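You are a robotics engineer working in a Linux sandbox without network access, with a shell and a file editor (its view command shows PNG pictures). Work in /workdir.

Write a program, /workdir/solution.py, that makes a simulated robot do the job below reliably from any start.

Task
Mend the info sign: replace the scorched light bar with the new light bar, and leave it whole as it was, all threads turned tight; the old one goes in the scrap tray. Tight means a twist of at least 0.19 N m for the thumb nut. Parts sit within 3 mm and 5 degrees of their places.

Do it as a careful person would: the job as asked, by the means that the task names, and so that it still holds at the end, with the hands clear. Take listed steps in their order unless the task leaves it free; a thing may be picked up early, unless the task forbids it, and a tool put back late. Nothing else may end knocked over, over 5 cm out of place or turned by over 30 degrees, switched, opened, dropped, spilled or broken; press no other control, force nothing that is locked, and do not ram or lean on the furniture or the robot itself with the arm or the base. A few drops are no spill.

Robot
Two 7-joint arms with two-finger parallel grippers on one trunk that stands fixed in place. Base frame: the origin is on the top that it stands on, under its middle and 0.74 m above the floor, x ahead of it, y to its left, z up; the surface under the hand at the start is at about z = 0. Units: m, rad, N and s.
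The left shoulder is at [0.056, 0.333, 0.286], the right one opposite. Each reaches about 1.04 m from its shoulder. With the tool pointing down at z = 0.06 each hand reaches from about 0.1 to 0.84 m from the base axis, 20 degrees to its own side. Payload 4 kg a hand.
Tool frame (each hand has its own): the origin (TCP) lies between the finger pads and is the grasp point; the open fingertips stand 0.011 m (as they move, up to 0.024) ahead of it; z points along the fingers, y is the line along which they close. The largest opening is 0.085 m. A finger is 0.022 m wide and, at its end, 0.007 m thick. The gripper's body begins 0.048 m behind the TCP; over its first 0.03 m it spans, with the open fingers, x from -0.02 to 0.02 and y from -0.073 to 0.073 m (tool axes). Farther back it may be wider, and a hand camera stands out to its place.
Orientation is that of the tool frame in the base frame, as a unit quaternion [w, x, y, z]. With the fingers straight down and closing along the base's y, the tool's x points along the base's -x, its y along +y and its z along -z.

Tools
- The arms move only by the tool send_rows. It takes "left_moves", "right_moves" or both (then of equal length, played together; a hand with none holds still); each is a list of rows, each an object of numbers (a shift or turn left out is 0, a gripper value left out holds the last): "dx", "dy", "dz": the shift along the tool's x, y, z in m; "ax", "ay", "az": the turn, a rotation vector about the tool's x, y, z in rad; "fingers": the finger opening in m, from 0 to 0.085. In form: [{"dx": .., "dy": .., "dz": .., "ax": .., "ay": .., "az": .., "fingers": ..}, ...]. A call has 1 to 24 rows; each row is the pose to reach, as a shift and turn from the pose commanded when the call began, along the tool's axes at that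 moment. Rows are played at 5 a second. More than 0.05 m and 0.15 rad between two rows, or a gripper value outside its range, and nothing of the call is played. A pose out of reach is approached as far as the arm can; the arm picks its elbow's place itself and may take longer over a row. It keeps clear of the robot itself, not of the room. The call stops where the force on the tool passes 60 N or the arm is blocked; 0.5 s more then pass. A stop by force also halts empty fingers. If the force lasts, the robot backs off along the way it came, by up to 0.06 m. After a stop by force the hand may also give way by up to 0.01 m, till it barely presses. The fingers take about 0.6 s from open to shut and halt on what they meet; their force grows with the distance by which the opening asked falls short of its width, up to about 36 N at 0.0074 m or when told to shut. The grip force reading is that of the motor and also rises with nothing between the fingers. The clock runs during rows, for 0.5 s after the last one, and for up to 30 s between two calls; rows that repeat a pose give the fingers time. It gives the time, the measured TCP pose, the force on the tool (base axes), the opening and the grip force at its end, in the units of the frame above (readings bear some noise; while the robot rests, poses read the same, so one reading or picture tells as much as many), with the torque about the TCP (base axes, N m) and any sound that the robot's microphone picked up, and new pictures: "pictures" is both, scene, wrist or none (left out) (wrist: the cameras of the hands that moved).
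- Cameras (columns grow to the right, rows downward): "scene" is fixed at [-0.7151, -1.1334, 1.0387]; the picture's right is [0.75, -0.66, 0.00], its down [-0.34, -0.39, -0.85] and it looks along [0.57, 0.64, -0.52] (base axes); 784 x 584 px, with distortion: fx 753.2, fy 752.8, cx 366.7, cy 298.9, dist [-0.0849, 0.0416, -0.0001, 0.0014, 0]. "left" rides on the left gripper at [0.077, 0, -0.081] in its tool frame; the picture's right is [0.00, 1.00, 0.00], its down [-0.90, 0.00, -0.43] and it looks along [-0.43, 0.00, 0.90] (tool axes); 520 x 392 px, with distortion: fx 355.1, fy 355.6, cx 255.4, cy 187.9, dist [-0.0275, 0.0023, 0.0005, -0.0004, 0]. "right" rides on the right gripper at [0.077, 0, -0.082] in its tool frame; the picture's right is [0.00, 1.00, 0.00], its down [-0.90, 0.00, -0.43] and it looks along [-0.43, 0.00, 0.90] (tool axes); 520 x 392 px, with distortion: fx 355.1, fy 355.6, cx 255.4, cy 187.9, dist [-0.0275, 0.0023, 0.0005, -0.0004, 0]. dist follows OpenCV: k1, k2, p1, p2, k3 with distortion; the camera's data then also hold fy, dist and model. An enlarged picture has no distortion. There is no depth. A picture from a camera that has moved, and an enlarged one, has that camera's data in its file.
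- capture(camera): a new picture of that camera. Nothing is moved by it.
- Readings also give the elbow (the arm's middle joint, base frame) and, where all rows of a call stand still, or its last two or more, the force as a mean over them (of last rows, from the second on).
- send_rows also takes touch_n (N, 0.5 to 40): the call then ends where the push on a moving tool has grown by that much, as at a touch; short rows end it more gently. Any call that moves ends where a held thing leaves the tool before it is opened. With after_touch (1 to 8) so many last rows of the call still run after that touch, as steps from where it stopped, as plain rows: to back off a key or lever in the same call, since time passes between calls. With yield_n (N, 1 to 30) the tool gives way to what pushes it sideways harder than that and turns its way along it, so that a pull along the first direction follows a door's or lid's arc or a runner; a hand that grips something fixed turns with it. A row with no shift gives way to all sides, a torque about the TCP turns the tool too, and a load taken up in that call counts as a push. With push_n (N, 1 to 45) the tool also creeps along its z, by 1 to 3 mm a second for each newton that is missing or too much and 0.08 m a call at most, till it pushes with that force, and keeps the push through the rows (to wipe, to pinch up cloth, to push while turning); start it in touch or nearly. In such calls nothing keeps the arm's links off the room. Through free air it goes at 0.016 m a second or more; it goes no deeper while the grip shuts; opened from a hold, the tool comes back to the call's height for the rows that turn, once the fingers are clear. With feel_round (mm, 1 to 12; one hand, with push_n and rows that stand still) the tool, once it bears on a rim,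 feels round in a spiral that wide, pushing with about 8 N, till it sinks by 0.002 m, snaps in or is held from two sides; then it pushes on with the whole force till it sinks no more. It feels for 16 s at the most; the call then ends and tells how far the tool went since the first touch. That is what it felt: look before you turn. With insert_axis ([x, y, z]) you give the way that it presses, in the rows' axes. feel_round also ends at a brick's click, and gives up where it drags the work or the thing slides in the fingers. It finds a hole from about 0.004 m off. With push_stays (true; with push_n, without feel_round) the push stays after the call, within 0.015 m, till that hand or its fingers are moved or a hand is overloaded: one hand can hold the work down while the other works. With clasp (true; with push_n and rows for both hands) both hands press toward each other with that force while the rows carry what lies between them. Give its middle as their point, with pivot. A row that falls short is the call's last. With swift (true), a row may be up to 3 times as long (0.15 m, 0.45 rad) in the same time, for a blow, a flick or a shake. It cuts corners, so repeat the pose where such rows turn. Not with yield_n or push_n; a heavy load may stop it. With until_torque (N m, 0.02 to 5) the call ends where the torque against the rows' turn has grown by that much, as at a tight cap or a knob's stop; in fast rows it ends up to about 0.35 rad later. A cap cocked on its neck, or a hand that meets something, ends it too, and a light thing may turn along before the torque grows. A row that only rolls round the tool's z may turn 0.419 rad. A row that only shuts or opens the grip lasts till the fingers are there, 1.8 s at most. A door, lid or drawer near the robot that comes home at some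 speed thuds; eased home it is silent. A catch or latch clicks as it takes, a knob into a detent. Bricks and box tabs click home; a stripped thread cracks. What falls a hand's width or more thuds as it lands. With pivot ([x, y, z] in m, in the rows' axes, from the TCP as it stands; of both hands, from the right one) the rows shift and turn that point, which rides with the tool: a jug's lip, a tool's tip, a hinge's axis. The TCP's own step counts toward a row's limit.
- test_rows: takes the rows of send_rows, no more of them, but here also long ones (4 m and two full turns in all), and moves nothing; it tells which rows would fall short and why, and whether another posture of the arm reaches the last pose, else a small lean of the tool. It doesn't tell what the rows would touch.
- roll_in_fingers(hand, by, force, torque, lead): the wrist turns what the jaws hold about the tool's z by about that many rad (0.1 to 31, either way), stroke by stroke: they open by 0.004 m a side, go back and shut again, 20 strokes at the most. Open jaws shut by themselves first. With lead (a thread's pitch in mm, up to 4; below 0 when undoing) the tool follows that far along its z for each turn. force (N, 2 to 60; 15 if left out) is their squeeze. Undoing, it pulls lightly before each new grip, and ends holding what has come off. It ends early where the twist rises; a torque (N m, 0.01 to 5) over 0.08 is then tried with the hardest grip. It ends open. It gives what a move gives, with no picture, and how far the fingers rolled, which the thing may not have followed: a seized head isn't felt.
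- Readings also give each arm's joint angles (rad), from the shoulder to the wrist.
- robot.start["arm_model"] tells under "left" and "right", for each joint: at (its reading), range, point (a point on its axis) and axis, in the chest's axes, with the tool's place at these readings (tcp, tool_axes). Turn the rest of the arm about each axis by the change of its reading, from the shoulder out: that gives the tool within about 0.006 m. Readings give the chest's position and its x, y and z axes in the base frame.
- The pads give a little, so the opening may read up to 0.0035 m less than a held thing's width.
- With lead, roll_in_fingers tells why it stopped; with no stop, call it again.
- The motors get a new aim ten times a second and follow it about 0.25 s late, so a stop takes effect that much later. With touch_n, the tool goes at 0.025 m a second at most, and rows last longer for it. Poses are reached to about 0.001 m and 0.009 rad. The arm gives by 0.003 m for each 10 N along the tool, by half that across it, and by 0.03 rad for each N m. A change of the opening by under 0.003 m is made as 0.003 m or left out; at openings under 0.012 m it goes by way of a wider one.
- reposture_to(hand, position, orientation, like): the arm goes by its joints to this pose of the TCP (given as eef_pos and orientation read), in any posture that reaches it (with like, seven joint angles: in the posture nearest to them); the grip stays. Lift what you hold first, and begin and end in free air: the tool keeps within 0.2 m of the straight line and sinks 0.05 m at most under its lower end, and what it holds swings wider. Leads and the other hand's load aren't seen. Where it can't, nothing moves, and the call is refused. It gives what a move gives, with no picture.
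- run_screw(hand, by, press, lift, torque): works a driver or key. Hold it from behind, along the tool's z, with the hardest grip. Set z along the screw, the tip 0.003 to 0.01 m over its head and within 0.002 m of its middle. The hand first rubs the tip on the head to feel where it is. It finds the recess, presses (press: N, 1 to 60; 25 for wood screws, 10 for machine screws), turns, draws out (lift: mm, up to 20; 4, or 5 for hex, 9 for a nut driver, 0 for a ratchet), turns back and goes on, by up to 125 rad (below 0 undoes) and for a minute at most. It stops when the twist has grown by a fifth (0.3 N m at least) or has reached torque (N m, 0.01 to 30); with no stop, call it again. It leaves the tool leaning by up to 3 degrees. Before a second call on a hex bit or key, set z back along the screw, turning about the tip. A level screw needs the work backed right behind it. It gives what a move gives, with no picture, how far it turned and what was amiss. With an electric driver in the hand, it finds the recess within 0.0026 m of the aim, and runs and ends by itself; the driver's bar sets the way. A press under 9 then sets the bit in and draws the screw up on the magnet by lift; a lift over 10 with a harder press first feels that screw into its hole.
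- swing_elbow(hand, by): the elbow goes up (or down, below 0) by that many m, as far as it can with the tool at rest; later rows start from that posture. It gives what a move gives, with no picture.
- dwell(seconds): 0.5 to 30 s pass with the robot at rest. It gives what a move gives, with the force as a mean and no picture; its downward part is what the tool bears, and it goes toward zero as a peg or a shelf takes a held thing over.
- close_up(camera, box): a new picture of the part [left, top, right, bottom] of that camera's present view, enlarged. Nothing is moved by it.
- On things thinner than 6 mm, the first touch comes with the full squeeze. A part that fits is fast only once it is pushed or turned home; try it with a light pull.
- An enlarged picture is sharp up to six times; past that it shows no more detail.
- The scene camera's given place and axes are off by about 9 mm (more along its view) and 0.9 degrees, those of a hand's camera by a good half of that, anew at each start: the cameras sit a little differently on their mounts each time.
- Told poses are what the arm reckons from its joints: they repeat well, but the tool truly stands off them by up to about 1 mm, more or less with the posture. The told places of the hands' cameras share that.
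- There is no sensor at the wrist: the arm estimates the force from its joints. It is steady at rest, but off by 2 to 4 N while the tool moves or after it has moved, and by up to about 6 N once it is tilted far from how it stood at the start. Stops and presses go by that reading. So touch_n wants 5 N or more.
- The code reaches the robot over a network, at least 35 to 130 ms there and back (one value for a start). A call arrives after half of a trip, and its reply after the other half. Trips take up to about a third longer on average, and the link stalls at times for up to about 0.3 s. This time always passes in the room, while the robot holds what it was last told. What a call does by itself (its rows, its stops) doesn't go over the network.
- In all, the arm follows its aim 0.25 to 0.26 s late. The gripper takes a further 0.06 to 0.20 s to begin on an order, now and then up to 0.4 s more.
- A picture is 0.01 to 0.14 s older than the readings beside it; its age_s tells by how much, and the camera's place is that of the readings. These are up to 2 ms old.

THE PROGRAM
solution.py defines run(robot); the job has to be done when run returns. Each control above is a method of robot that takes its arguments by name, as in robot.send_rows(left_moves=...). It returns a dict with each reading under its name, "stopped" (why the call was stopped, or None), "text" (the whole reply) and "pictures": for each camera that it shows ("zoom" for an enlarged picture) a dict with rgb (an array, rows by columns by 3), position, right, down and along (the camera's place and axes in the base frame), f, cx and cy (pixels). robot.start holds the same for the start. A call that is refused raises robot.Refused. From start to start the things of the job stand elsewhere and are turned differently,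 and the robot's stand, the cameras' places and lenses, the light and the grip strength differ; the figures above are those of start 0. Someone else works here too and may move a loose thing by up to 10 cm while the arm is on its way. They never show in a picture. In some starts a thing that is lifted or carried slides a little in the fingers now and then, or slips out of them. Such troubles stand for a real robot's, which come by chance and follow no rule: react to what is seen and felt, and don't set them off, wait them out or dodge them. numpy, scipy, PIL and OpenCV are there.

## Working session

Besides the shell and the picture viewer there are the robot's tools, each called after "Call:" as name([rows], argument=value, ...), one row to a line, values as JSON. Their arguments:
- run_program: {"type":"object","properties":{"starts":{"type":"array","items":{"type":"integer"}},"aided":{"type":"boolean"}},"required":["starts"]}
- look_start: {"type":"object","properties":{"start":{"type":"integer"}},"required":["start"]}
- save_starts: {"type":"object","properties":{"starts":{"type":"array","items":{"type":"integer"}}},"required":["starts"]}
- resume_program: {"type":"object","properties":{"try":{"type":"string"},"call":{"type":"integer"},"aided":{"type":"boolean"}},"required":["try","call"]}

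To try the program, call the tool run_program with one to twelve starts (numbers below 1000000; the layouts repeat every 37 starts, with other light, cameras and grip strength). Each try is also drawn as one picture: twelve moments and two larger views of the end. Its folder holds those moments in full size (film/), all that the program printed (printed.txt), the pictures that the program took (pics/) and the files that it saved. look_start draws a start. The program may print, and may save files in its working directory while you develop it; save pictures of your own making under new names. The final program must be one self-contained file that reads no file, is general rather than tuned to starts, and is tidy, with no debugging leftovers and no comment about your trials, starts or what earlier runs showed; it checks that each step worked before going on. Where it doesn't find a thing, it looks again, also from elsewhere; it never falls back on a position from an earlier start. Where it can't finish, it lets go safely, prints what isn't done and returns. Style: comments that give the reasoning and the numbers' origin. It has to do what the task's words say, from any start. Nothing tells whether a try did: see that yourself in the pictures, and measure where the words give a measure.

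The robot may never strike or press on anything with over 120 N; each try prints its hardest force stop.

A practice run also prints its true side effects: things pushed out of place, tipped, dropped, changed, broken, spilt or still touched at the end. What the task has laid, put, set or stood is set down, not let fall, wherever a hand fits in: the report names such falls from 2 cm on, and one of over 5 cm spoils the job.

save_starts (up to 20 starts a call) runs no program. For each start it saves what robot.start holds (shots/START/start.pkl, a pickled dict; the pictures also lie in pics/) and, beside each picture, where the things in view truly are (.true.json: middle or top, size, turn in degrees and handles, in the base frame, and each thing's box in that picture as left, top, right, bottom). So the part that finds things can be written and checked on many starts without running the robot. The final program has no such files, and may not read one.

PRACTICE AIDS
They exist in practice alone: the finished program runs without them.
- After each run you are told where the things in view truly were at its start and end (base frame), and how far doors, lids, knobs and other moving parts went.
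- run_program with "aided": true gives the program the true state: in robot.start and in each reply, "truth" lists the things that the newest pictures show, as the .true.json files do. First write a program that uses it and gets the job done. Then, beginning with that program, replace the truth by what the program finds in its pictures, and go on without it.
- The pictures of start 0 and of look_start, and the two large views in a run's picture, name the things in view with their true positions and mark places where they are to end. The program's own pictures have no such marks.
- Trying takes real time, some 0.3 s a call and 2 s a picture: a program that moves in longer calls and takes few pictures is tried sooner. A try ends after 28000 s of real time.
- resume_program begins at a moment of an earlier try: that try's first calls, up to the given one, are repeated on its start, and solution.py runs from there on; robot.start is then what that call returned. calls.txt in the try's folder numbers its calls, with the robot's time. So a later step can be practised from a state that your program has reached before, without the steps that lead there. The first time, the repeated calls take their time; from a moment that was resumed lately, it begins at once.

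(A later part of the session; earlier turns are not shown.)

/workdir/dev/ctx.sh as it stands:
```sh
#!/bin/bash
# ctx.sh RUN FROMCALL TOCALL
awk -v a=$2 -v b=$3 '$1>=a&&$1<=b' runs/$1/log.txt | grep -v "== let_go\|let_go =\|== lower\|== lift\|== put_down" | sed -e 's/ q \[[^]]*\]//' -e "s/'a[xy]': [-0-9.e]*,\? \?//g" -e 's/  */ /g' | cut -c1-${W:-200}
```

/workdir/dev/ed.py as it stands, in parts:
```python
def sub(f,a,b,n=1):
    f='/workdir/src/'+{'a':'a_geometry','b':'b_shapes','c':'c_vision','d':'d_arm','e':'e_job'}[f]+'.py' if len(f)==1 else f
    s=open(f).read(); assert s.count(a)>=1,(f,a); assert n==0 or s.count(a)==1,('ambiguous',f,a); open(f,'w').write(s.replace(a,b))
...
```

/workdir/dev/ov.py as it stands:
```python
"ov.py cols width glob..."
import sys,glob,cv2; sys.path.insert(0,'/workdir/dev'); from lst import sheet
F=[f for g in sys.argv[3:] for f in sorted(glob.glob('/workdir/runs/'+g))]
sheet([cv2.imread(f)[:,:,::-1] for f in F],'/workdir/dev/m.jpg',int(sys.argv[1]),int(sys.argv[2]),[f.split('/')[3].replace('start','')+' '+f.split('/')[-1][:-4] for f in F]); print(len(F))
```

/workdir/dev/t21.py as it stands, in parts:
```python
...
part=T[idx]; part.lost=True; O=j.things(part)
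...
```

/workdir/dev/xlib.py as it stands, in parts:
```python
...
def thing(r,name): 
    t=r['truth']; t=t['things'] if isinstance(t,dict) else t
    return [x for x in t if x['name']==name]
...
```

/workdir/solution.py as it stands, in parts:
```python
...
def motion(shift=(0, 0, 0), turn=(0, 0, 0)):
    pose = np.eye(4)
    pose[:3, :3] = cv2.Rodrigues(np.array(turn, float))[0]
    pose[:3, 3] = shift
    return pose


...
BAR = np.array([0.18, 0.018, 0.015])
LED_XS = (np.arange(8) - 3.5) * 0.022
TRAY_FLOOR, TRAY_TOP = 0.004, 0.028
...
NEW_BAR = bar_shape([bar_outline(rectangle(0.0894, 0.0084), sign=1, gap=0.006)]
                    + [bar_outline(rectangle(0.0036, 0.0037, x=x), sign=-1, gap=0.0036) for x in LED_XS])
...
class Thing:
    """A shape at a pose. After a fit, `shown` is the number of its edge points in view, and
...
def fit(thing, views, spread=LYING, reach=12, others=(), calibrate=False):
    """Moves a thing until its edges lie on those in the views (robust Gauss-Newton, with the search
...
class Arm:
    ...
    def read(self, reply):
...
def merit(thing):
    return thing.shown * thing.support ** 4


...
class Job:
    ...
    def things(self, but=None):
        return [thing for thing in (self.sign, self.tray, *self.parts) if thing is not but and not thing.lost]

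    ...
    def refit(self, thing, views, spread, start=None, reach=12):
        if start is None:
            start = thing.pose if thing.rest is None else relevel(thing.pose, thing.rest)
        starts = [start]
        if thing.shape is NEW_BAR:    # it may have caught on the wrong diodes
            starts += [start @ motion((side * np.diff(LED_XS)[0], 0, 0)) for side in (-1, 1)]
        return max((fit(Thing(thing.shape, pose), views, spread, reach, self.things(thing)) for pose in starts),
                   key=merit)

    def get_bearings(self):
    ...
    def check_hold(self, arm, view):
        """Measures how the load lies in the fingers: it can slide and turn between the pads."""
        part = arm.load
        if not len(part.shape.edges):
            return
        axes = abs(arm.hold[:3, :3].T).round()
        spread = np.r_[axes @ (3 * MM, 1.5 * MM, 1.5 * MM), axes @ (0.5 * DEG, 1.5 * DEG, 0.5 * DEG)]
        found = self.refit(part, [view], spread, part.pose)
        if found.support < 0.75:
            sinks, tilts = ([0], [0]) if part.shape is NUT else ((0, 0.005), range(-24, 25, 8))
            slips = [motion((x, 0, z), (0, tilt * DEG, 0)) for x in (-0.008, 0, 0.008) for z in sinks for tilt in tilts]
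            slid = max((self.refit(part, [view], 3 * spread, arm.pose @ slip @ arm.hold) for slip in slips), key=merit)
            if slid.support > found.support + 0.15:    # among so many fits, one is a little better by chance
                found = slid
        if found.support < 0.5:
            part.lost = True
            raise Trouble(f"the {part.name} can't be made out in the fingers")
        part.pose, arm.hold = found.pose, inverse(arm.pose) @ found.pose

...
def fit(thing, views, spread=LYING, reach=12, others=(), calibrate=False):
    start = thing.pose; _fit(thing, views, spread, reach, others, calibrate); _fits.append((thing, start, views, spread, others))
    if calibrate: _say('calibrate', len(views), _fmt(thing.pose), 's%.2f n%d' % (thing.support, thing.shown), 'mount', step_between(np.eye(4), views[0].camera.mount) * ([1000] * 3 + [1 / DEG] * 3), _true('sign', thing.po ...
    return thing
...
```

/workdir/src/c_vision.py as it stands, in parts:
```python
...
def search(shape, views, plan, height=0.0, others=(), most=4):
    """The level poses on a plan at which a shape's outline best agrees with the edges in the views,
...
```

```bash
cd /workdir && cat dev/build.py && cat dev/hooks.py && cat dev/ed.py && cat dev/lg.sh && ls runs | tail -5 && ls runs/$(ls runs | tail -1)
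```

```text
"build.py final | dev [until] | resume RUN STEP [until]"
import sys,glob,pickle,base64,zlib,re
src=''.join(open(f).read() for f in sorted(glob.glob('/workdir/src/*.py')))
mode=sys.argv[1]; R={}
if mode=='dev' and len(sys.argv)>2: R['until']=int(sys.argv[2])
if mode=='resume':
    run,k=sys.argv[2],int(sys.argv[3]); call=int(re.search(r'^ *(\d+) .*#### step %d '%k,open(f'/workdir/runs/{run}/log.txt').read(),re.M)[1])
    R=dict(k=k,call=call,state=pickle.load(open(f'/workdir/runs/{run}/state_{k}.pkl','rb'))); print('resume',run,'call',call)
    if len(sys.argv)>4: R['until']=int(sys.argv[4])
import os
if os.environ.get('EXP'): R['exp']=open(os.environ['EXP']).read()
if mode!='final':
    src+="\nimport pickle,base64,zlib\n_RESUME=pickle.loads(zlib.decompress(base64.b64decode(%r)))\n"%base64.b64encode(zlib.compress(pickle.dumps(R)))+open('/workdir/dev/hooks.py').read()
open('/workdir/solution.py','w').write(src); compile(src,'solution.py','exec'); print(len(src.split('\n')),'lines')


# ================================================================ development hooks
import pickle as _pk, os as _os, time as _time, traceback as _tb
np.set_printoptions(precision=2, suppress=True, linewidth=200)
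_log = open('log.txt', 'w', buffering=1); _rec = open('rec.pkl', 'wb'); _S = dict(n=0, t=0, truth=[], k=0, job=None)
def _say(*a): print('%4d %6.1f' % (_S['n'], _S['t']), *a, file=_log)
def _fmt(T):
    if T[2, 2] < 0: T = T @ np.diag([-1., 1, -1, 1])
    return '(%.1f %.1f %.1f | %.2f %.2f %.2f)' % (*T[:3, 3] * 1000, T[2, 1] / DEG, -T[2, 0] / DEG, yaw_of(T) / DEG)
class _Proxy:
    def __init__(s, r): s.r = r; s.start = r.start; s.Refused = r.Refused
    def __getattr__(s, name):
        def call(**k):
            try: r = getattr(s.r, name)(**k)
            except s.r.Refused as e: _S['n'] += 1; _say('REFUSED', name, e, k); raise
            _S['n'] += 1; _S['t'] = r.get('time_s', _S['t'])
            if r.get('truth'): t = r['truth']; _S['truth'] = t['things'] if isinstance(t, dict) else t
            if name in ('capture', 'close_up'): return r
            h = k.get('hand') or ('left' if 'left_moves' in k else 'right'); rows = k.get(h + '_moves')
            w, x, y, z = r[h + '_orientation']; T = motion(r[h + '_eef_pos'], Rotation.from_quat([x, y, z, w]).as_rotvec())
            extra = [l for l in r['text'].split('\n') if l and 'joints allow' not in l and not l.startswith(('stopped in', 'left_', 'right_', 'chest', 'time_s', 'truth'))]
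            _say('   ', h[0].upper(), name[:4], '' if not rows else '%dx%s' % (len(rows), {a: round(b, 4) for a, b in rows[-1].items() if abs(b) > 5e-5 or a == 'fingers'}),
                 {a: b for a, b in k.items() if a not in ('left_moves', 'right_moves', 'hand', 'position', 'orientation', 'like')} or '', '->', _fmt(T), 'F', np.array(r[h + '_contact_force']), 'Tz', r[h + '_wrist_torque'][2], 'w', r[h + '_grip_width'],
                 'q', np.array(r[h + '_joint angles']), ('STOP ' + r['stopped'][:110]) if r['stopped'] else '', ('TEXT %s' % extra) if extra else '')
            return r
        return call
def _draw(view, things, others):
    im = cv2.resize(np.clip(view.rgb * view.camera.gain * 255, 0, 255).astype(np.uint8), None, fx=1.5, fy=1.5, interpolation=cv2.INTER_CUBIC)
    for t in things:
        P, px, n, ch, sg = visible_edges(view, t, others)
        if len(P):
            d, st = find_edges(view, px, n, ch, sg, 2 * t.shape.slack)
            for p, dd, ss in zip(px, d, st):
                cv2.circle(im, tuple(np.round(((p + .5) * 1.5 - .5) * 16).astype(int).tolist()), 16, (0, 255, 0) if ss > FAINT and abs(dd) < 1.2 * t.shape.slack else (255, 0, 0), -1, cv2.LINE_AA, 4)
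    return im[:, :, ::-1]
_look = Arm.look
def _look2(s):
    v = _look(s); v.n = _S['n']; _S['last'] = v
    _pk.dump(('view', v.n, s.name, dict(told=v.told, focal=v.focal, centre=v.centre, dist=v.dist, tool=v.tool, opening=v.opening, truth=_S['truth'])), _rec); _rec.flush()
    return v
Arm.look = _look2
_NAMES = {'sign': 'sign housing', 'frame': 'sign frame', 'face': 'sign face', 'new bar': 'new light bar', 'scorched bar': 'scorched light bar'}
def _true(name, pose):
    c = [t for t in _S['truth'] if t['name'] == _NAMES.get(name, name) and 'centre' in t]
    if not c: return ''
    t = min(c, key=lambda t: length(t['centre'] - pose[:3, 3])); return 'TRUE %s z%s y%s t%s' % (np.round(np.array(t['centre'][:2]) * 1000), round(t['foot_top_z'][0] * 1000), t['yaw'], t['tilt'])
_fit = fit; _fits = []
def fit(thing, views, spread=LYING, reach=12, others=(), calibrate=False):
    start = thing.pose; _fit(thing, views, spread, reach, others, calibrate); _fits.append((thing, start, views, spread, others))
    if calibrate: _say('calibrate', len(views), _fmt(thing.pose), 's%.2f n%d' % (thing.support, thing.shown), 'mount', step_between(np.eye(4), views[0].camera.mount) * ([1000] * 3 + [1 / DEG] * 3), _true('sign', thing.pose))
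    return thing
_os.makedirs('ov', exist_ok=True)
def _report(tag, name):
    if not _fits: return
    t, start, views, spread, others = max(_fits, key=lambda f: merit(f[0])); k = len(_fits); _fits.clear(); v = views[-1]
    _say(tag, name, _fmt(t.pose), 'd', step_between(start, t.pose) * ([1000] * 3 + [1 / DEG] * 3), 's%.2f n%d' % (t.support, t.shown), 'fits', k, _true(name, t.pose))
    cv2.imwrite('ov/%04d_%s_%s.jpg' % (v.n, tag, name.replace(' ', '')), _draw(v, [t], others), [cv2.IMWRITE_JPEG_QUALITY, 80])
    _pk.dump(('fit', tag, name, dict(edges=t.shape.edges.astype('f4'), boxes=t.shape.boxes, start=start, pose=t.pose, views=[w.n for w in views], spread=spread, support=t.support, seen=t.shown, mount=v.camera.mount, gain=v.camera.gain, others=[(o.shape.boxes, o.pose) for o in others])), _rec); _rec.flush()
def _wrap(name, namer=None):
    f = getattr(Job, name)
    def g(s, *a, **k):
        if namer: _fits.clear()
        else: _say('==', name, *[getattr(x, 'name', '') for x in a])
        try: r = f(s, *a, **k)
        except Trouble as e:
            if not getattr(e, 'said', 0): e.said = 1; _say('TROUBLE', e)
            raise
        finally:
            if namer: _report(name, namer(*a))
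        if not namer and r is not None:
            _say('  ', name, '=', *[getattr(x, 'name', None) or (_fmt(x) if np.shape(x) == (4, 4) else round(float(x), 4) if np.isscalar(x) else '') for x in (r if isinstance(r, (tuple, list)) else [r])])
        return r
    setattr(Job, name, g)
_wrap('measure', lambda t, *a: t.name); _wrap('check_hold', lambda a, *v: a.load.name if a.load else '')
for _n in 'get_bearings make_room calibrate identify find tell_bars_apart choose close_in lift lower ease_in let_go put_down park_load take_out scrap fit_in plan_strokes is_loose unscrew start_thread twist_borne screw_on withdraw turn_nut turn_bar hand_over'.split():
    if hasattr(Job, _n): _wrap(_n)
_refit = Job.refit
def _refit2(s, thing, views, spread, start=None, reach=12):
    if reach != 12: _fits.clear()
    r = _refit(s, thing, views, spread, start, reach)
    if reach != 12: _report('close', thing.name)
    return r
Job.refit = _refit2
_guesses = Job.guesses
def _guesses2(s, *a, **k):
    r = _guesses(s, *a, **k); _say('guesses', *['%s%s s%.2f n%d' % ('bare' * (t.shape is BARE_BAR), _fmt(t.pose), t.support, t.shown) for t in r]); return r
Job.guesses = _guesses2
def _wrapr(name):
    f = getattr(Job, name)
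    def g(s, thing, guess, views):
        r = f(s, thing, guess, views); _say(name, _fmt(r.pose), 'tilt %.0f z-axis' % (tilt_of(r.pose) / DEG), r.pose[:3, 2], 's%.2f n%d' % (r.support, r.shown), _true(thing.name, r.pose))
        cv2.imwrite('ov/%04d_%s.jpg' % (_S['n'], name), _draw(_S['last'], [r], s.things(thing)), [cv2.IMWRITE_JPEG_QUALITY, 80]); return r
    setattr(Job, name, g)
_wrapr('recognise_nut'); _wrapr('recognise_bar')
_tb0 = top_brightness
def top_brightness(pose, views):
    r = _tb0(pose, views); _say('top_brightness %.2f' % r, pose[:3, 2]); return r
_cand = likeliest
def likeliest(*a, **k):
    t = _cand(*a, **k); _say('likeliest', '%s s%.2f n%d' % (_fmt(t.pose), t.support, t.shown)); return t
def _state(job):
    things = {n: (t.pose, t.rest, t.lost, getattr(t, 'inside', None), getattr(t, 'seat', None)) for n, t in enumerate([job.sign, job.tray, *job.parts])}
    return dict(things=things, leaflet=job.room.leaflet and job.room.leaflet.pose, lay_by=job.lay_by and job.lay_by.pose, berth=job.berth, bench=None if job.bench is None else np.packbits(job.bench),
                arms=[(a.camera.mount, a.camera.gain, a.pose, a.joints, a.opening) for a in job.arms])
_carry = Job.carry_out
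def _carry2(s, step):
    _S['job'] = s; _S['k'] += 1
    if _S['k'] <= _RESUME.get('k', 0) - 1: return True
    if _S['k'] > max(_RESUME.get('until', 99), _RESUME.get('k', 0)): return True
    if _S['k'] == _RESUME.get('k'):
        st = _RESUME['state']; s.room.leaflet = Thing(LEAFLET, st['leaflet']); s.lay_by = Thing(FRAME, st['lay_by']); s.berth = st['berth']; s.bench = np.unpackbits(st['bench'])[:BENCH.xy[..., 0].size].reshape(BENCH.xy.shape[:2]) > 0
        for n, t in enumerate([s.sign, s.tray, *s.parts]): t.pose, t.rest, t.lost, t.inside, t.seat = st['things'][n]
        for a, x in zip(s.arms, st['arms']): a.camera.mount, a.camera.gain, a.pose, a.joints, a.opening = x
    _say('#### step', _S['k'], 'cpu %.0f' % _time.process_time()); _pk.dump(_state(s), open('state_%d.pkl' % _S['k'], 'wb'))
    if _S['k'] == _RESUME.get('k') and _RESUME.get('exp'): exec(_RESUME['exp'], dict(globals(), job=s))
    if _S['k'] > _RESUME.get('until', 99): return True
    r = _carry(s, step)
    if _S['k'] == 1 and s.bench is not None: cv2.imwrite('bench.png', s.bench.T[::-1, ::-1].astype(np.uint8) * 255)
    return r
Job.carry_out = _carry2
_run = run
TRIES = 6
def run(robot):
    p = _Proxy(robot); _S['n'] = _RESUME.get('call', 0)
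    if _RESUME.get('k'):
        p.start = {h + k: v for h in ('left', 'right') for k, v in {'_orientation': [0, 0, 1, 0], '_eef_pos': [0, 0, 0], '_joint angles': [0] * 7, '_contact_force': [0] * 3, '_wrist_torque': [0] * 3, '_grip_width': 0.085}.items()}
    try: _run(p)
    except Exception: _say('CRASH', _tb.format_exc()); print(_tb.format_exc()[-1200:])
    _say('END cpu %.0f' % _time.process_time())
def sub(f,a,b,n=1):
    f='/workdir/src/'+{'a':'a_geometry','b':'b_shapes','c':'c_vision','d':'d_arm','e':'e_job'}[f]+'.py' if len(f)==1 else f
    s=open(f).read(); assert s.count(a)>=1,(f,a); assert n==0 or s.count(a)==1,('ambiguous',f,a); open(f,'w').write(s.replace(a,b))
def between(f,a,b,new):
    f='/workdir/src/'+{'a':'a_geometry','b':'b_shapes','c':'c_vision','d':'d_arm','e':'e_job'}[f]+'.py' if len(f)==1 else f
    s=open(f).read(); i=s.index(a); j=s.index(b,i+1) if b else len(s); open(f,'w').write(s[:i]+new+s[j:])
#!/bin/bash
# lg.sh RUN FROMSTEP TOSTEP [all]
awk -v a=$2 -v b=$3 '/#### step/{k=$5} k>=a&&k<=b' runs/$1/log.txt | if [ -z "$4" ]; then grep -v -E '^ *[0-9]+ +[0-9.]+     [LR] ' ; else sed -e 's/ q \[[^]]*\]//' ; fi | cut -c1-${W:-210}
044_start53
044_start55
044_start56
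044_start57
044_start59
bench.png
calls.txt
film
film.png
log.txt
ov
pics
printed.txt
rec.pkl
solution.py
state_1.pkl
state_10.pkl
state_11.pkl
state_12.pkl
state_13.pkl
state_14.pkl
state_15.pkl
state_16.pkl
state_2.pkl
state_3.pkl
state_4.pkl
state_5.pkl
state_6.pkl
state_7.pkl
state_8.pkl
state_9.pkl
```

```bash
cd /workdir && cp -r src src_044 && python - <<'E'
import sys; sys.path.insert(0,'dev')
from ed import *
sub('e','''        starts = [start]
        if thing.shape is NEW_BAR:    # it may have caught on the wrong diodes
            starts += [start @ motion((side * np.diff(LED_XS)[0], 0, 0)) for side in (-1, 1)]
        return max((fit(Thing(thing.shape, pose), views, spread, reach, self.things(thing)) for pose in starts),
                   key=merit)
''','''        # A fit may have caught on the wrong diodes, which costs it a quarter of its merit or more.
        # With no end of the bar in view all fit alike, and then the place that is known stays.
        slips = (0, -LED_PITCH, LED_PITCH) if thing.shape is NEW_BAR else (0,)
        fits = [fit(Thing(thing.shape, start @ motion((slip, 0, 0))), views, spread, reach, self.things(thing))
                for slip in slips]
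        best = max(fits, key=merit)
        return best if merit(best) > 1.2 * merit(fits[0]) else fits[0]
''')
sub('b','LED_XS = (np.arange(8) - 3.5) * 0.022','LED_PITCH = 0.022\nLED_XS = (np.arange(8) - 3.5) * LED_PITCH')
sub('e','''        found = self.refit(part, [view], spread, part.pose)
        if found.support < 0.75:''','''        others = self.things(part)
        found = fit(Thing(part.shape, part.pose), [view], spread, others=others)
        if found.support < 0.75:''')
sub('e','''            slid = max((self.refit(part, [view], 3 * spread, arm.pose @ slip @ arm.hold) for slip in slips), key=merit)
''','''            slid = max((fit(Thing(part.shape, arm.pose @ slip @ arm.hold), [view], 3 * spread, others=others)
                        for slip in slips), key=merit)
''')
E
python dev/build.py final; awk 'length>116{print FILENAME":"FNR": "length}' src/*.py; python -m pyflakes solution.py 2>&1 | head; python - <<'E'
import ast,re
s=open('/workdir/solution.py').read(); t=ast.parse(s)
names=set()
for n in ast.walk(t):
    if isinstance(n,ast.Assign):
        for x in ast.walk(n):
            if isinstance(x,ast.Name) and isinstance(x.ctx,ast.Store) and x.id.isupper(): names.add(x.id)
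    if isinstance(n,(ast.FunctionDef,ast.ClassDef)): names.add(n.name)
print([n for n in names if len(re.findall(r'\b%s\b'%n,s))<2])
print([n.name for n in ast.walk(t) if isinstance(n,(ast.FunctionDef,ast.ClassDef)) and not ast.get_docstring(n)])
E
```

```text
1777 lines
src/b_shapes.py:144: 117
src/e_job.py:59: 119
src/e_job.py:311: 121
src/e_job.py:347: 126
src/e_job.py:366: 122
src/e_job.py:423: 119
src/e_job.py:516: 120
src/e_job.py:595: 123
src/e_job.py:641: 122
src/e_job.py:727: 121
src/e_job.py:767: 125
python3.13: No module named pyflakes
['__add__']
['motion', 'level', 'inverse', 'apply', 'shifted', 'raised', 'yaw_of', 'tilt_of', 'wrap', 'length', 'rectangle', 'circle', 'both_ends', 'box', 'View', 'turns', 'gap_to_line', 'Arm', 'make_nut', 'make_frame', 'make_face', 'make_bar', 'relevel', 'merit', 'Job', 'run', '__init__', 'corners', '__add__', 'seen_from', '__init__', '__init__', 'mask_fingers', 'project', 'shows', 'sample', '__init__', 'project', '__init__', 'round', 'points', 'pixels', '__init__', 'gaps', '__init__', 'read', 'bearing', 'send', 'reposture', 'grip', 'lowest_point', 'rise', 'look', '__init__', '__init__', 'things', 'use', 'look_round', 'move_sign', 'refit', 'calibrate', 'tell_bars_apart', 'pick', 'put_down', 'take_out', 'in_tray', 'scrap', 'plan_strokes', 'make_room', 'hold_at', 'unscrew', 'start_thread', 'screw_on', 'free_hands', 'take_stock', 'carry_out', 'withdraw', 'give_up', 'steps', 'least_gap', 'distance', 'goal', 'tool', 'look', 'cost', 'is_free', 'readings', 'rolled']
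```

```bash
cd /workdir && cat > dev/alias.py <<'E'
"how often did a measurement of a good bar jump by a diode pitch, and how clear was it"
import re,glob
for f in sorted(glob.glob('runs/04[2-9]*/log.txt')):
    for l in open(f):
        if re.search(r'(measure|check_hold|close) (new|light) bar',l):
            d=re.search(r' d \[ *([-\d.e+]+)',l)
            if d and abs(float(d[1]))>6: print(f.split('/')[1],l[:200].rstrip())
E
python dev/alias.py | head -60
```

```text
042_start25  235  534.5 check_hold new bar (171.0 -643.1 8.4 | -0.10 -1.09 29.52) d [13.22 -0.38 -3.43 -0.   -1.25 -0.33] s0.87 n114 fits 129 TRUE [ 160. -650.] z12 y30.0 t0
042_start25  242  543.7 measure new bar (160.1 -649.9 0.1 | -0.00 -0.03 29.82) d [ 8.8  -0.19  0.07  0.   -0.03  0.29] s0.85 n258 fits 3 TRUE [ 160. -650.] z0 y30.0 t0
```

```bash
cd /workdir && W=230 dev/ctx.sh 042_start25 218 243; ls runs/042_start25/ov | grep -E '^02(2|3|4)'
```

```text
 218 511.2 R send 1x{'fingers': 0.085} -> (466.0 -481.3 67.6 | 0.04 -0.48 -98.51) F [ 1.8 0. -0.9] Tz -0.07 w 0.0853 
 220 512.2 R send 2x{'dx': -0.0005, 'dz': -0.065} -> (465.9 -481.4 132.7 | 0.04 -0.48 -98.51) F [0.5 0.4 0.3] Tz -0.04 w 0.0853 
 221 512.2 measure scorched bar (462.9 -501.8 3.7 | 0.00 0.05 -98.52) d [-0.12 -0.58 -0.34 0. 0.05 0.2 ] s0.99 n276 fits 1 TRUE [ 464. -502.] z4 y-99.0 t0
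 222 512.2 measure scrap tray (463.5 -501.5 0.0 | -0.00 0.00 81.78) d [ 0.15 -0.17 0. -0. 0. 0.22] s1.00 n106 fits 1 TRUE [ 464. -502.] z0 y82.0 t0
 222 512.2 #### step 9 cpu 19
 222 512.2 == fit_in new bar
 222 512.2 == choose new bar 
 222 512.2 choose = 8.4235 right (-62.7 0.0 30.2 | 0.00 -30.36 0.00) (311.8 -103.7 5.0 | -0.09 -0.04 123.00)
 222 512.2 == choose new bar 
 222 512.2 choose = 2.5394 right (-62.7 0.0 30.2 | 0.00 -30.36 0.00) (160.0 -650.0 0.0 | 0.00 -0.00 30.00)
 222 512.2 == close_in right new bar 
 223 521.2 R repo -> (140.0 -460.5 130.1 | -0.06 -30.12 70.88) F [-0.7 -0.8 0. ] Tz -0.07 w 0.0853 
 224 521.2 measure new bar (160.9 -401.4 -0.2 | 0.00 -0.01 70.66) d [ 0.03 -0.5 -0.17 -0. -0.01 -0.26] s0.95 n129 fits 3 TRUE [ 161. -402.] z0 y71.0 t0
 225 522.3 R send 2x{'dx': 0.0343, 'dy': -0.0001, 'dz': 0.0554, 'az': 0.0036} -> (140.1 -459.9 64.7 | 0.08 -30.47 70.85) F [0.5 2.1 0.8] Tz -0.13 w 0.0853 
 226 522.3 measure new bar (161.3 -399.9 -0.4 | -0.00 -0.04 70.67) d [ 1.58 0.06 -0.45 -0. -0.04 0.01] s0.99 n129 fits 3 TRUE [ 161. -402.] z0 y71.0 t0
 227 523.6 R send 1x{'fingers': 0.03} -> (140.2 -460.1 65.1 | -0.06 -30.27 70.95) F [0.5 1.8 0.7] Tz -0.14 w 0.0297 
 228 525.6 R send 1x{'dx': 0.0178, 'dz': 0.0306, 'az': 0.0045} {'touch_n': 8} -> (140.1 -459.0 29.4 | 0.13 -30.39 70.36) F [0. 0.4 2.2] Tz -0.06 w 0.0297 
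 229 526.7 R send 1x{'fingers': 0.0} -> (140.1 -459.0 29.5 | 0.13 -30.39 70.36) F [0. 0.8 2.3] Tz -0.08 w 0.0181 
 230 527.9 R send 1x{'dx': -0.0085, 'dz': -0.0136} {'touch_n': 8} -> (140.5 -459.1 45.8 | 0.04 -30.34 70.36) F [-0.7 0.7 -2.6] Tz -0.27 w 0.0181 
 231 528.9 R send 2x{'dx': -0.0367, 'dz': -0.0588} -> (140.4 -460.0 115.2 | 0.10 -30.26 70.36) F [ 0.5 -0.4 -1.5] Tz -0.09 w 0.0181 
 232 530.9 R repo -> (105.4 -681.6 114.7 | 0.03 -30.43 29.66) F [0.2 1.1 0.4] Tz -0.07 w 0.0181 
 233 530.9 check_hold new bar (158.3 -651.0 85.1 | -0.10 0.04 29.73) d [-1.7 0.67 0.3 -0. 0.12 -0.21] s0.76 n110 fits 3 TRUE [ 158. -651.] z85 y30.0 t0
 234 534.5 R send 2x{'dx': 0.0372, 'dy': -0.0004, 'dz': 0.063, 'az': -0.0031} {'touch_n': 8} -> (106.6 -680.1 41.6 | 0.03 -30.33 29.78) F [-0.6 0.5 1.3] Tz 0.03 w 0.0181 
 235 534.5 check_hold new bar (171.0 -643.1 8.4 | -0.10 -1.09 29.52) d [13.22 -0.38 -3.43 -0. -1.25 -0.33] s0.87 n114 fits 129 TRUE [ 160. -650.] z12 y30.0 t0
 236 539.6 R send 12x{'dx': 0.0124, 'dz': 0.0199} {'touch_n': 6} -> (107.1 -680.2 29.5 | 0.03 -30.33 29.78) F [-0.9 0.1 1.7] Tz 0.01 w 0.0181 STOP stopped in row 9 (right hand): the force on the tool changed by as much as was aske
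 236 539.6 lower = -0.0037
 237 540.8 R send 1x{'fingers': 0.03} -> (107.1 -680.1 29.4 | 0.03 -30.33 29.78) F [-0.7 0.2 1.4] Tz 0.0 w 0.0297 
 238 541.5 R send 1x{'dx': -0.0185, 'dz': -0.0297} -> (107.0 -679.9 64.6 | -0.11 -30.30 29.89) F [-0.2 -0.3 -0.1] Tz -0.26 w 0.0297 
 239 542.7 R send 1x{'fingers': 0.085} -> (107.4 -680.8 64.8 | 0.27 -30.29 29.78) F [-0.5 -0.1 0.3] Tz -0.07 w 0.0848 
 241 543.7 R send 2x{'dx': -0.0344, 'dy': 0.0003, 'dz': -0.0552} -> (106.6 -680.3 129.8 | 0.34 -30.18 29.63) F [-0.9 -0.1 0.5] Tz -0.17 w 0.0853 
 242 543.7 measure new bar (160.1 -649.9 0.1 | -0.00 -0.03 29.82) d [ 8.8 -0.19 0.07 0. -0.03 0.29] s0.85 n258 fits 3 TRUE [ 160. -650.] z0 y30.0 t0
 242 543.7 == choose new bar 
 242 543.7 choose = 0.307 right (-20.0 0.0 28.0 | 0.00 -0.00 0.00) (311.8 -103.7 5.0 | -0.09 -0.04 123.00)
 243 546.8 R repo -> (306.9 -557.2 124.1 | 7.81 -18.94 59.91) F [-0.8 -0.2 0.1] Tz -0.22 w 0.0848 
0221_measure_scorchedbar.jpg
0222_measure_scraptray.jpg
0224_measure_newbar.jpg
0226_measure_newbar.jpg
0233_check_hold_newbar.jpg
0235_check_hold_newbar.jpg
0242_measure_newbar.jpg
0246_measure_sign.jpg
0248_measure_sign.jpg
```

```bash
cd /workdir && python dev/ov.py 2 780 '042_start25/ov/02[234][2-6]_*newbar.jpg'
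```

```text
5
```

View /workdir/dev/m.jpg

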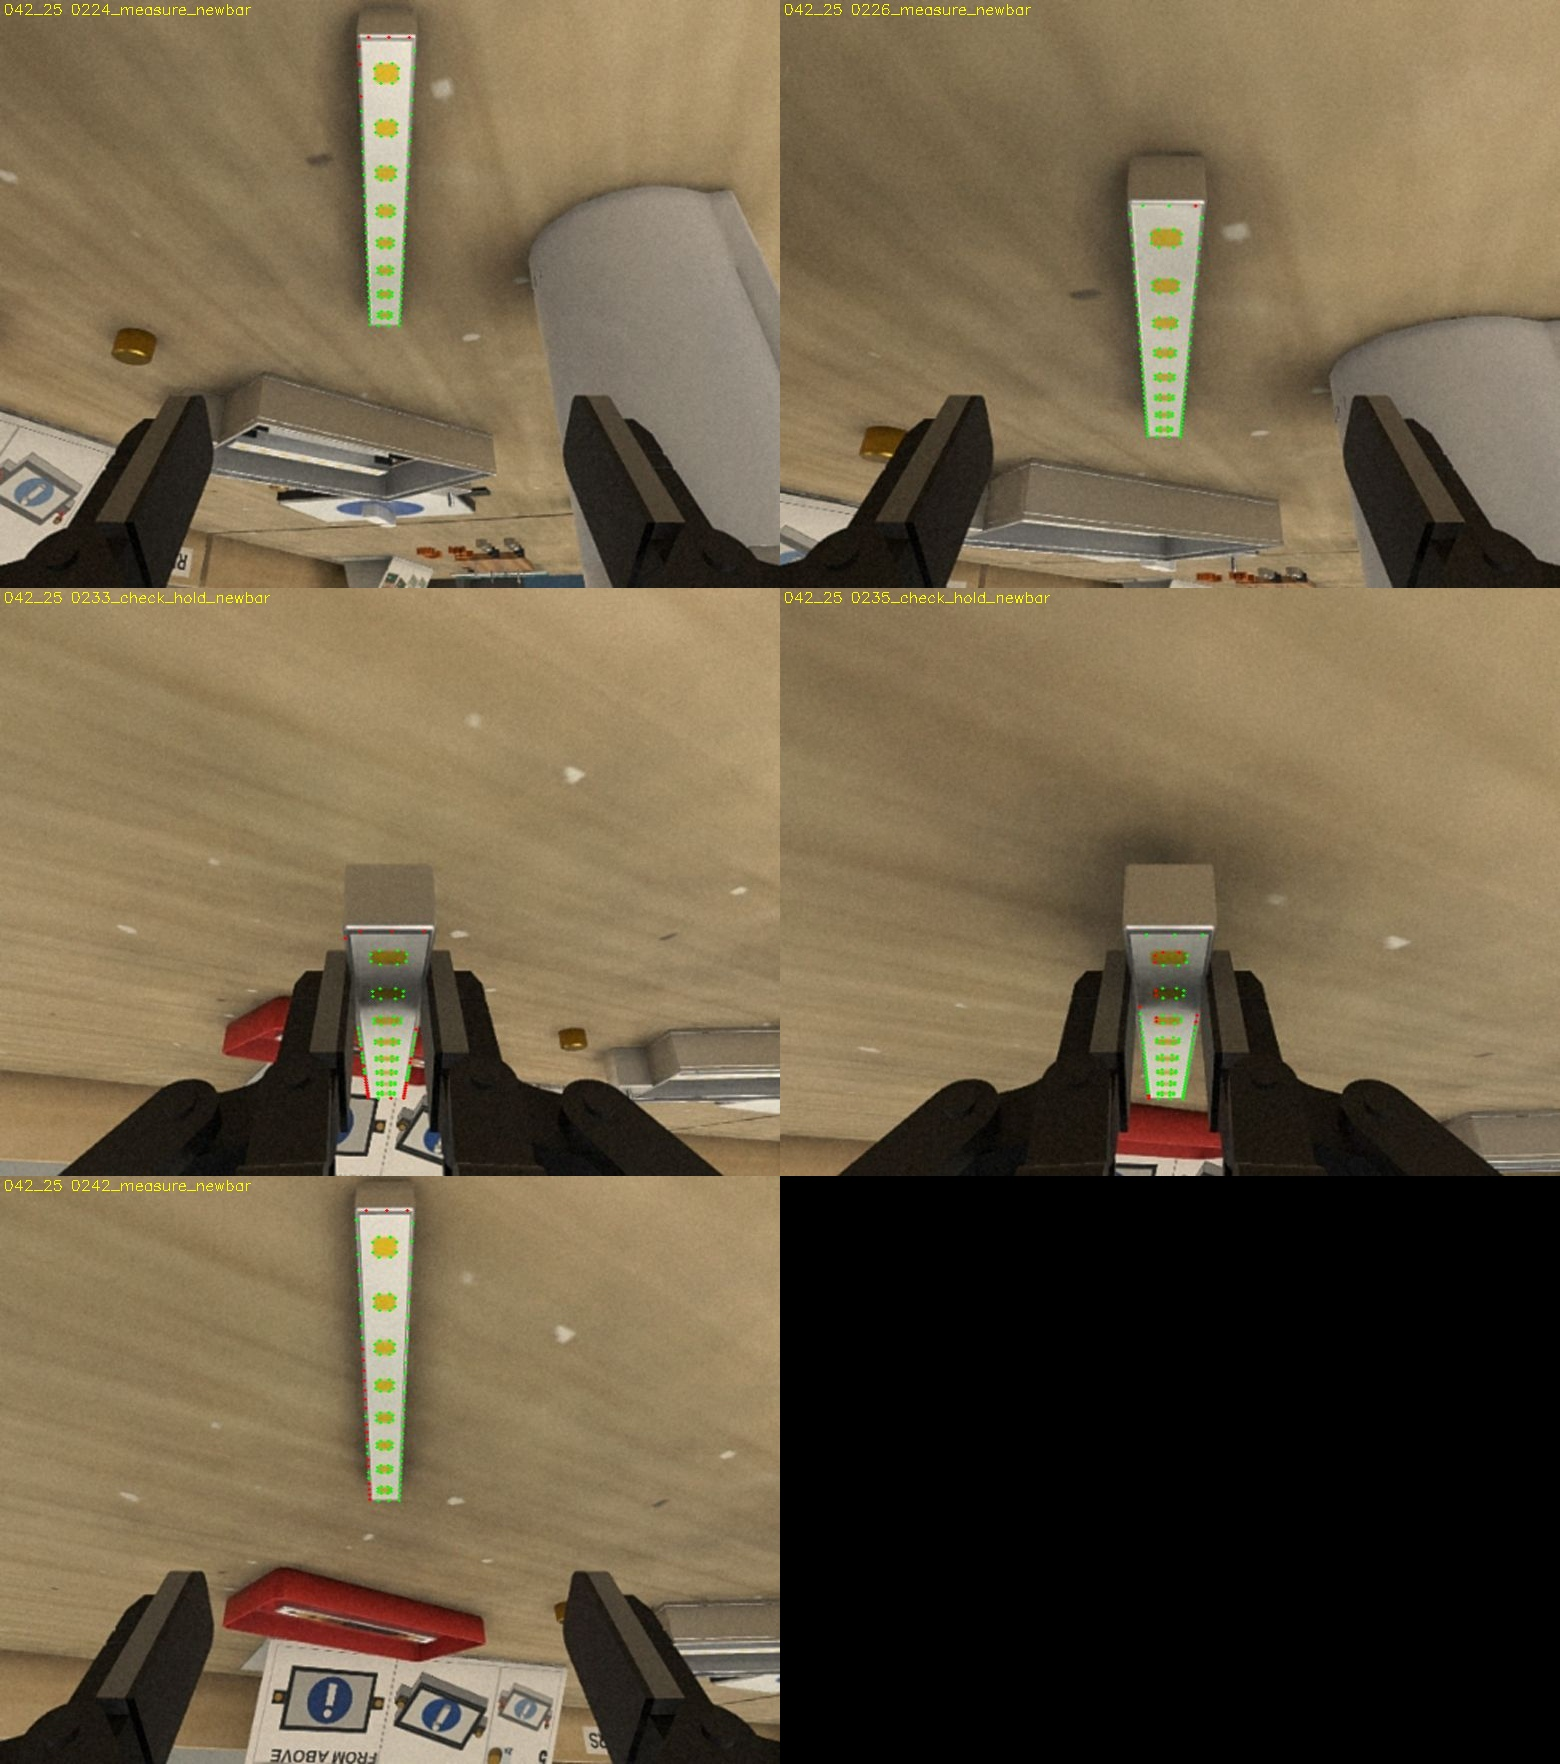

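```bash
cd /workdir && ls -d runs/*_start5 runs/*_start6 runs/*_start42 runs/*_start43 2>/dev/null; ls runs/042_start5/film 2>/dev/null
```

```text
runs/023_start5
runs/040_start5
runs/040_start6
runs/041_start5
runs/042_start5
00_0s.png
01_39s.png
02_94s.png
03_142s.png
04_233s.png
05_328s.png
06_512s.png
07_709s.png
08_877s.png
09_1035s.png
10_1280s.png
11_1479s.png
```

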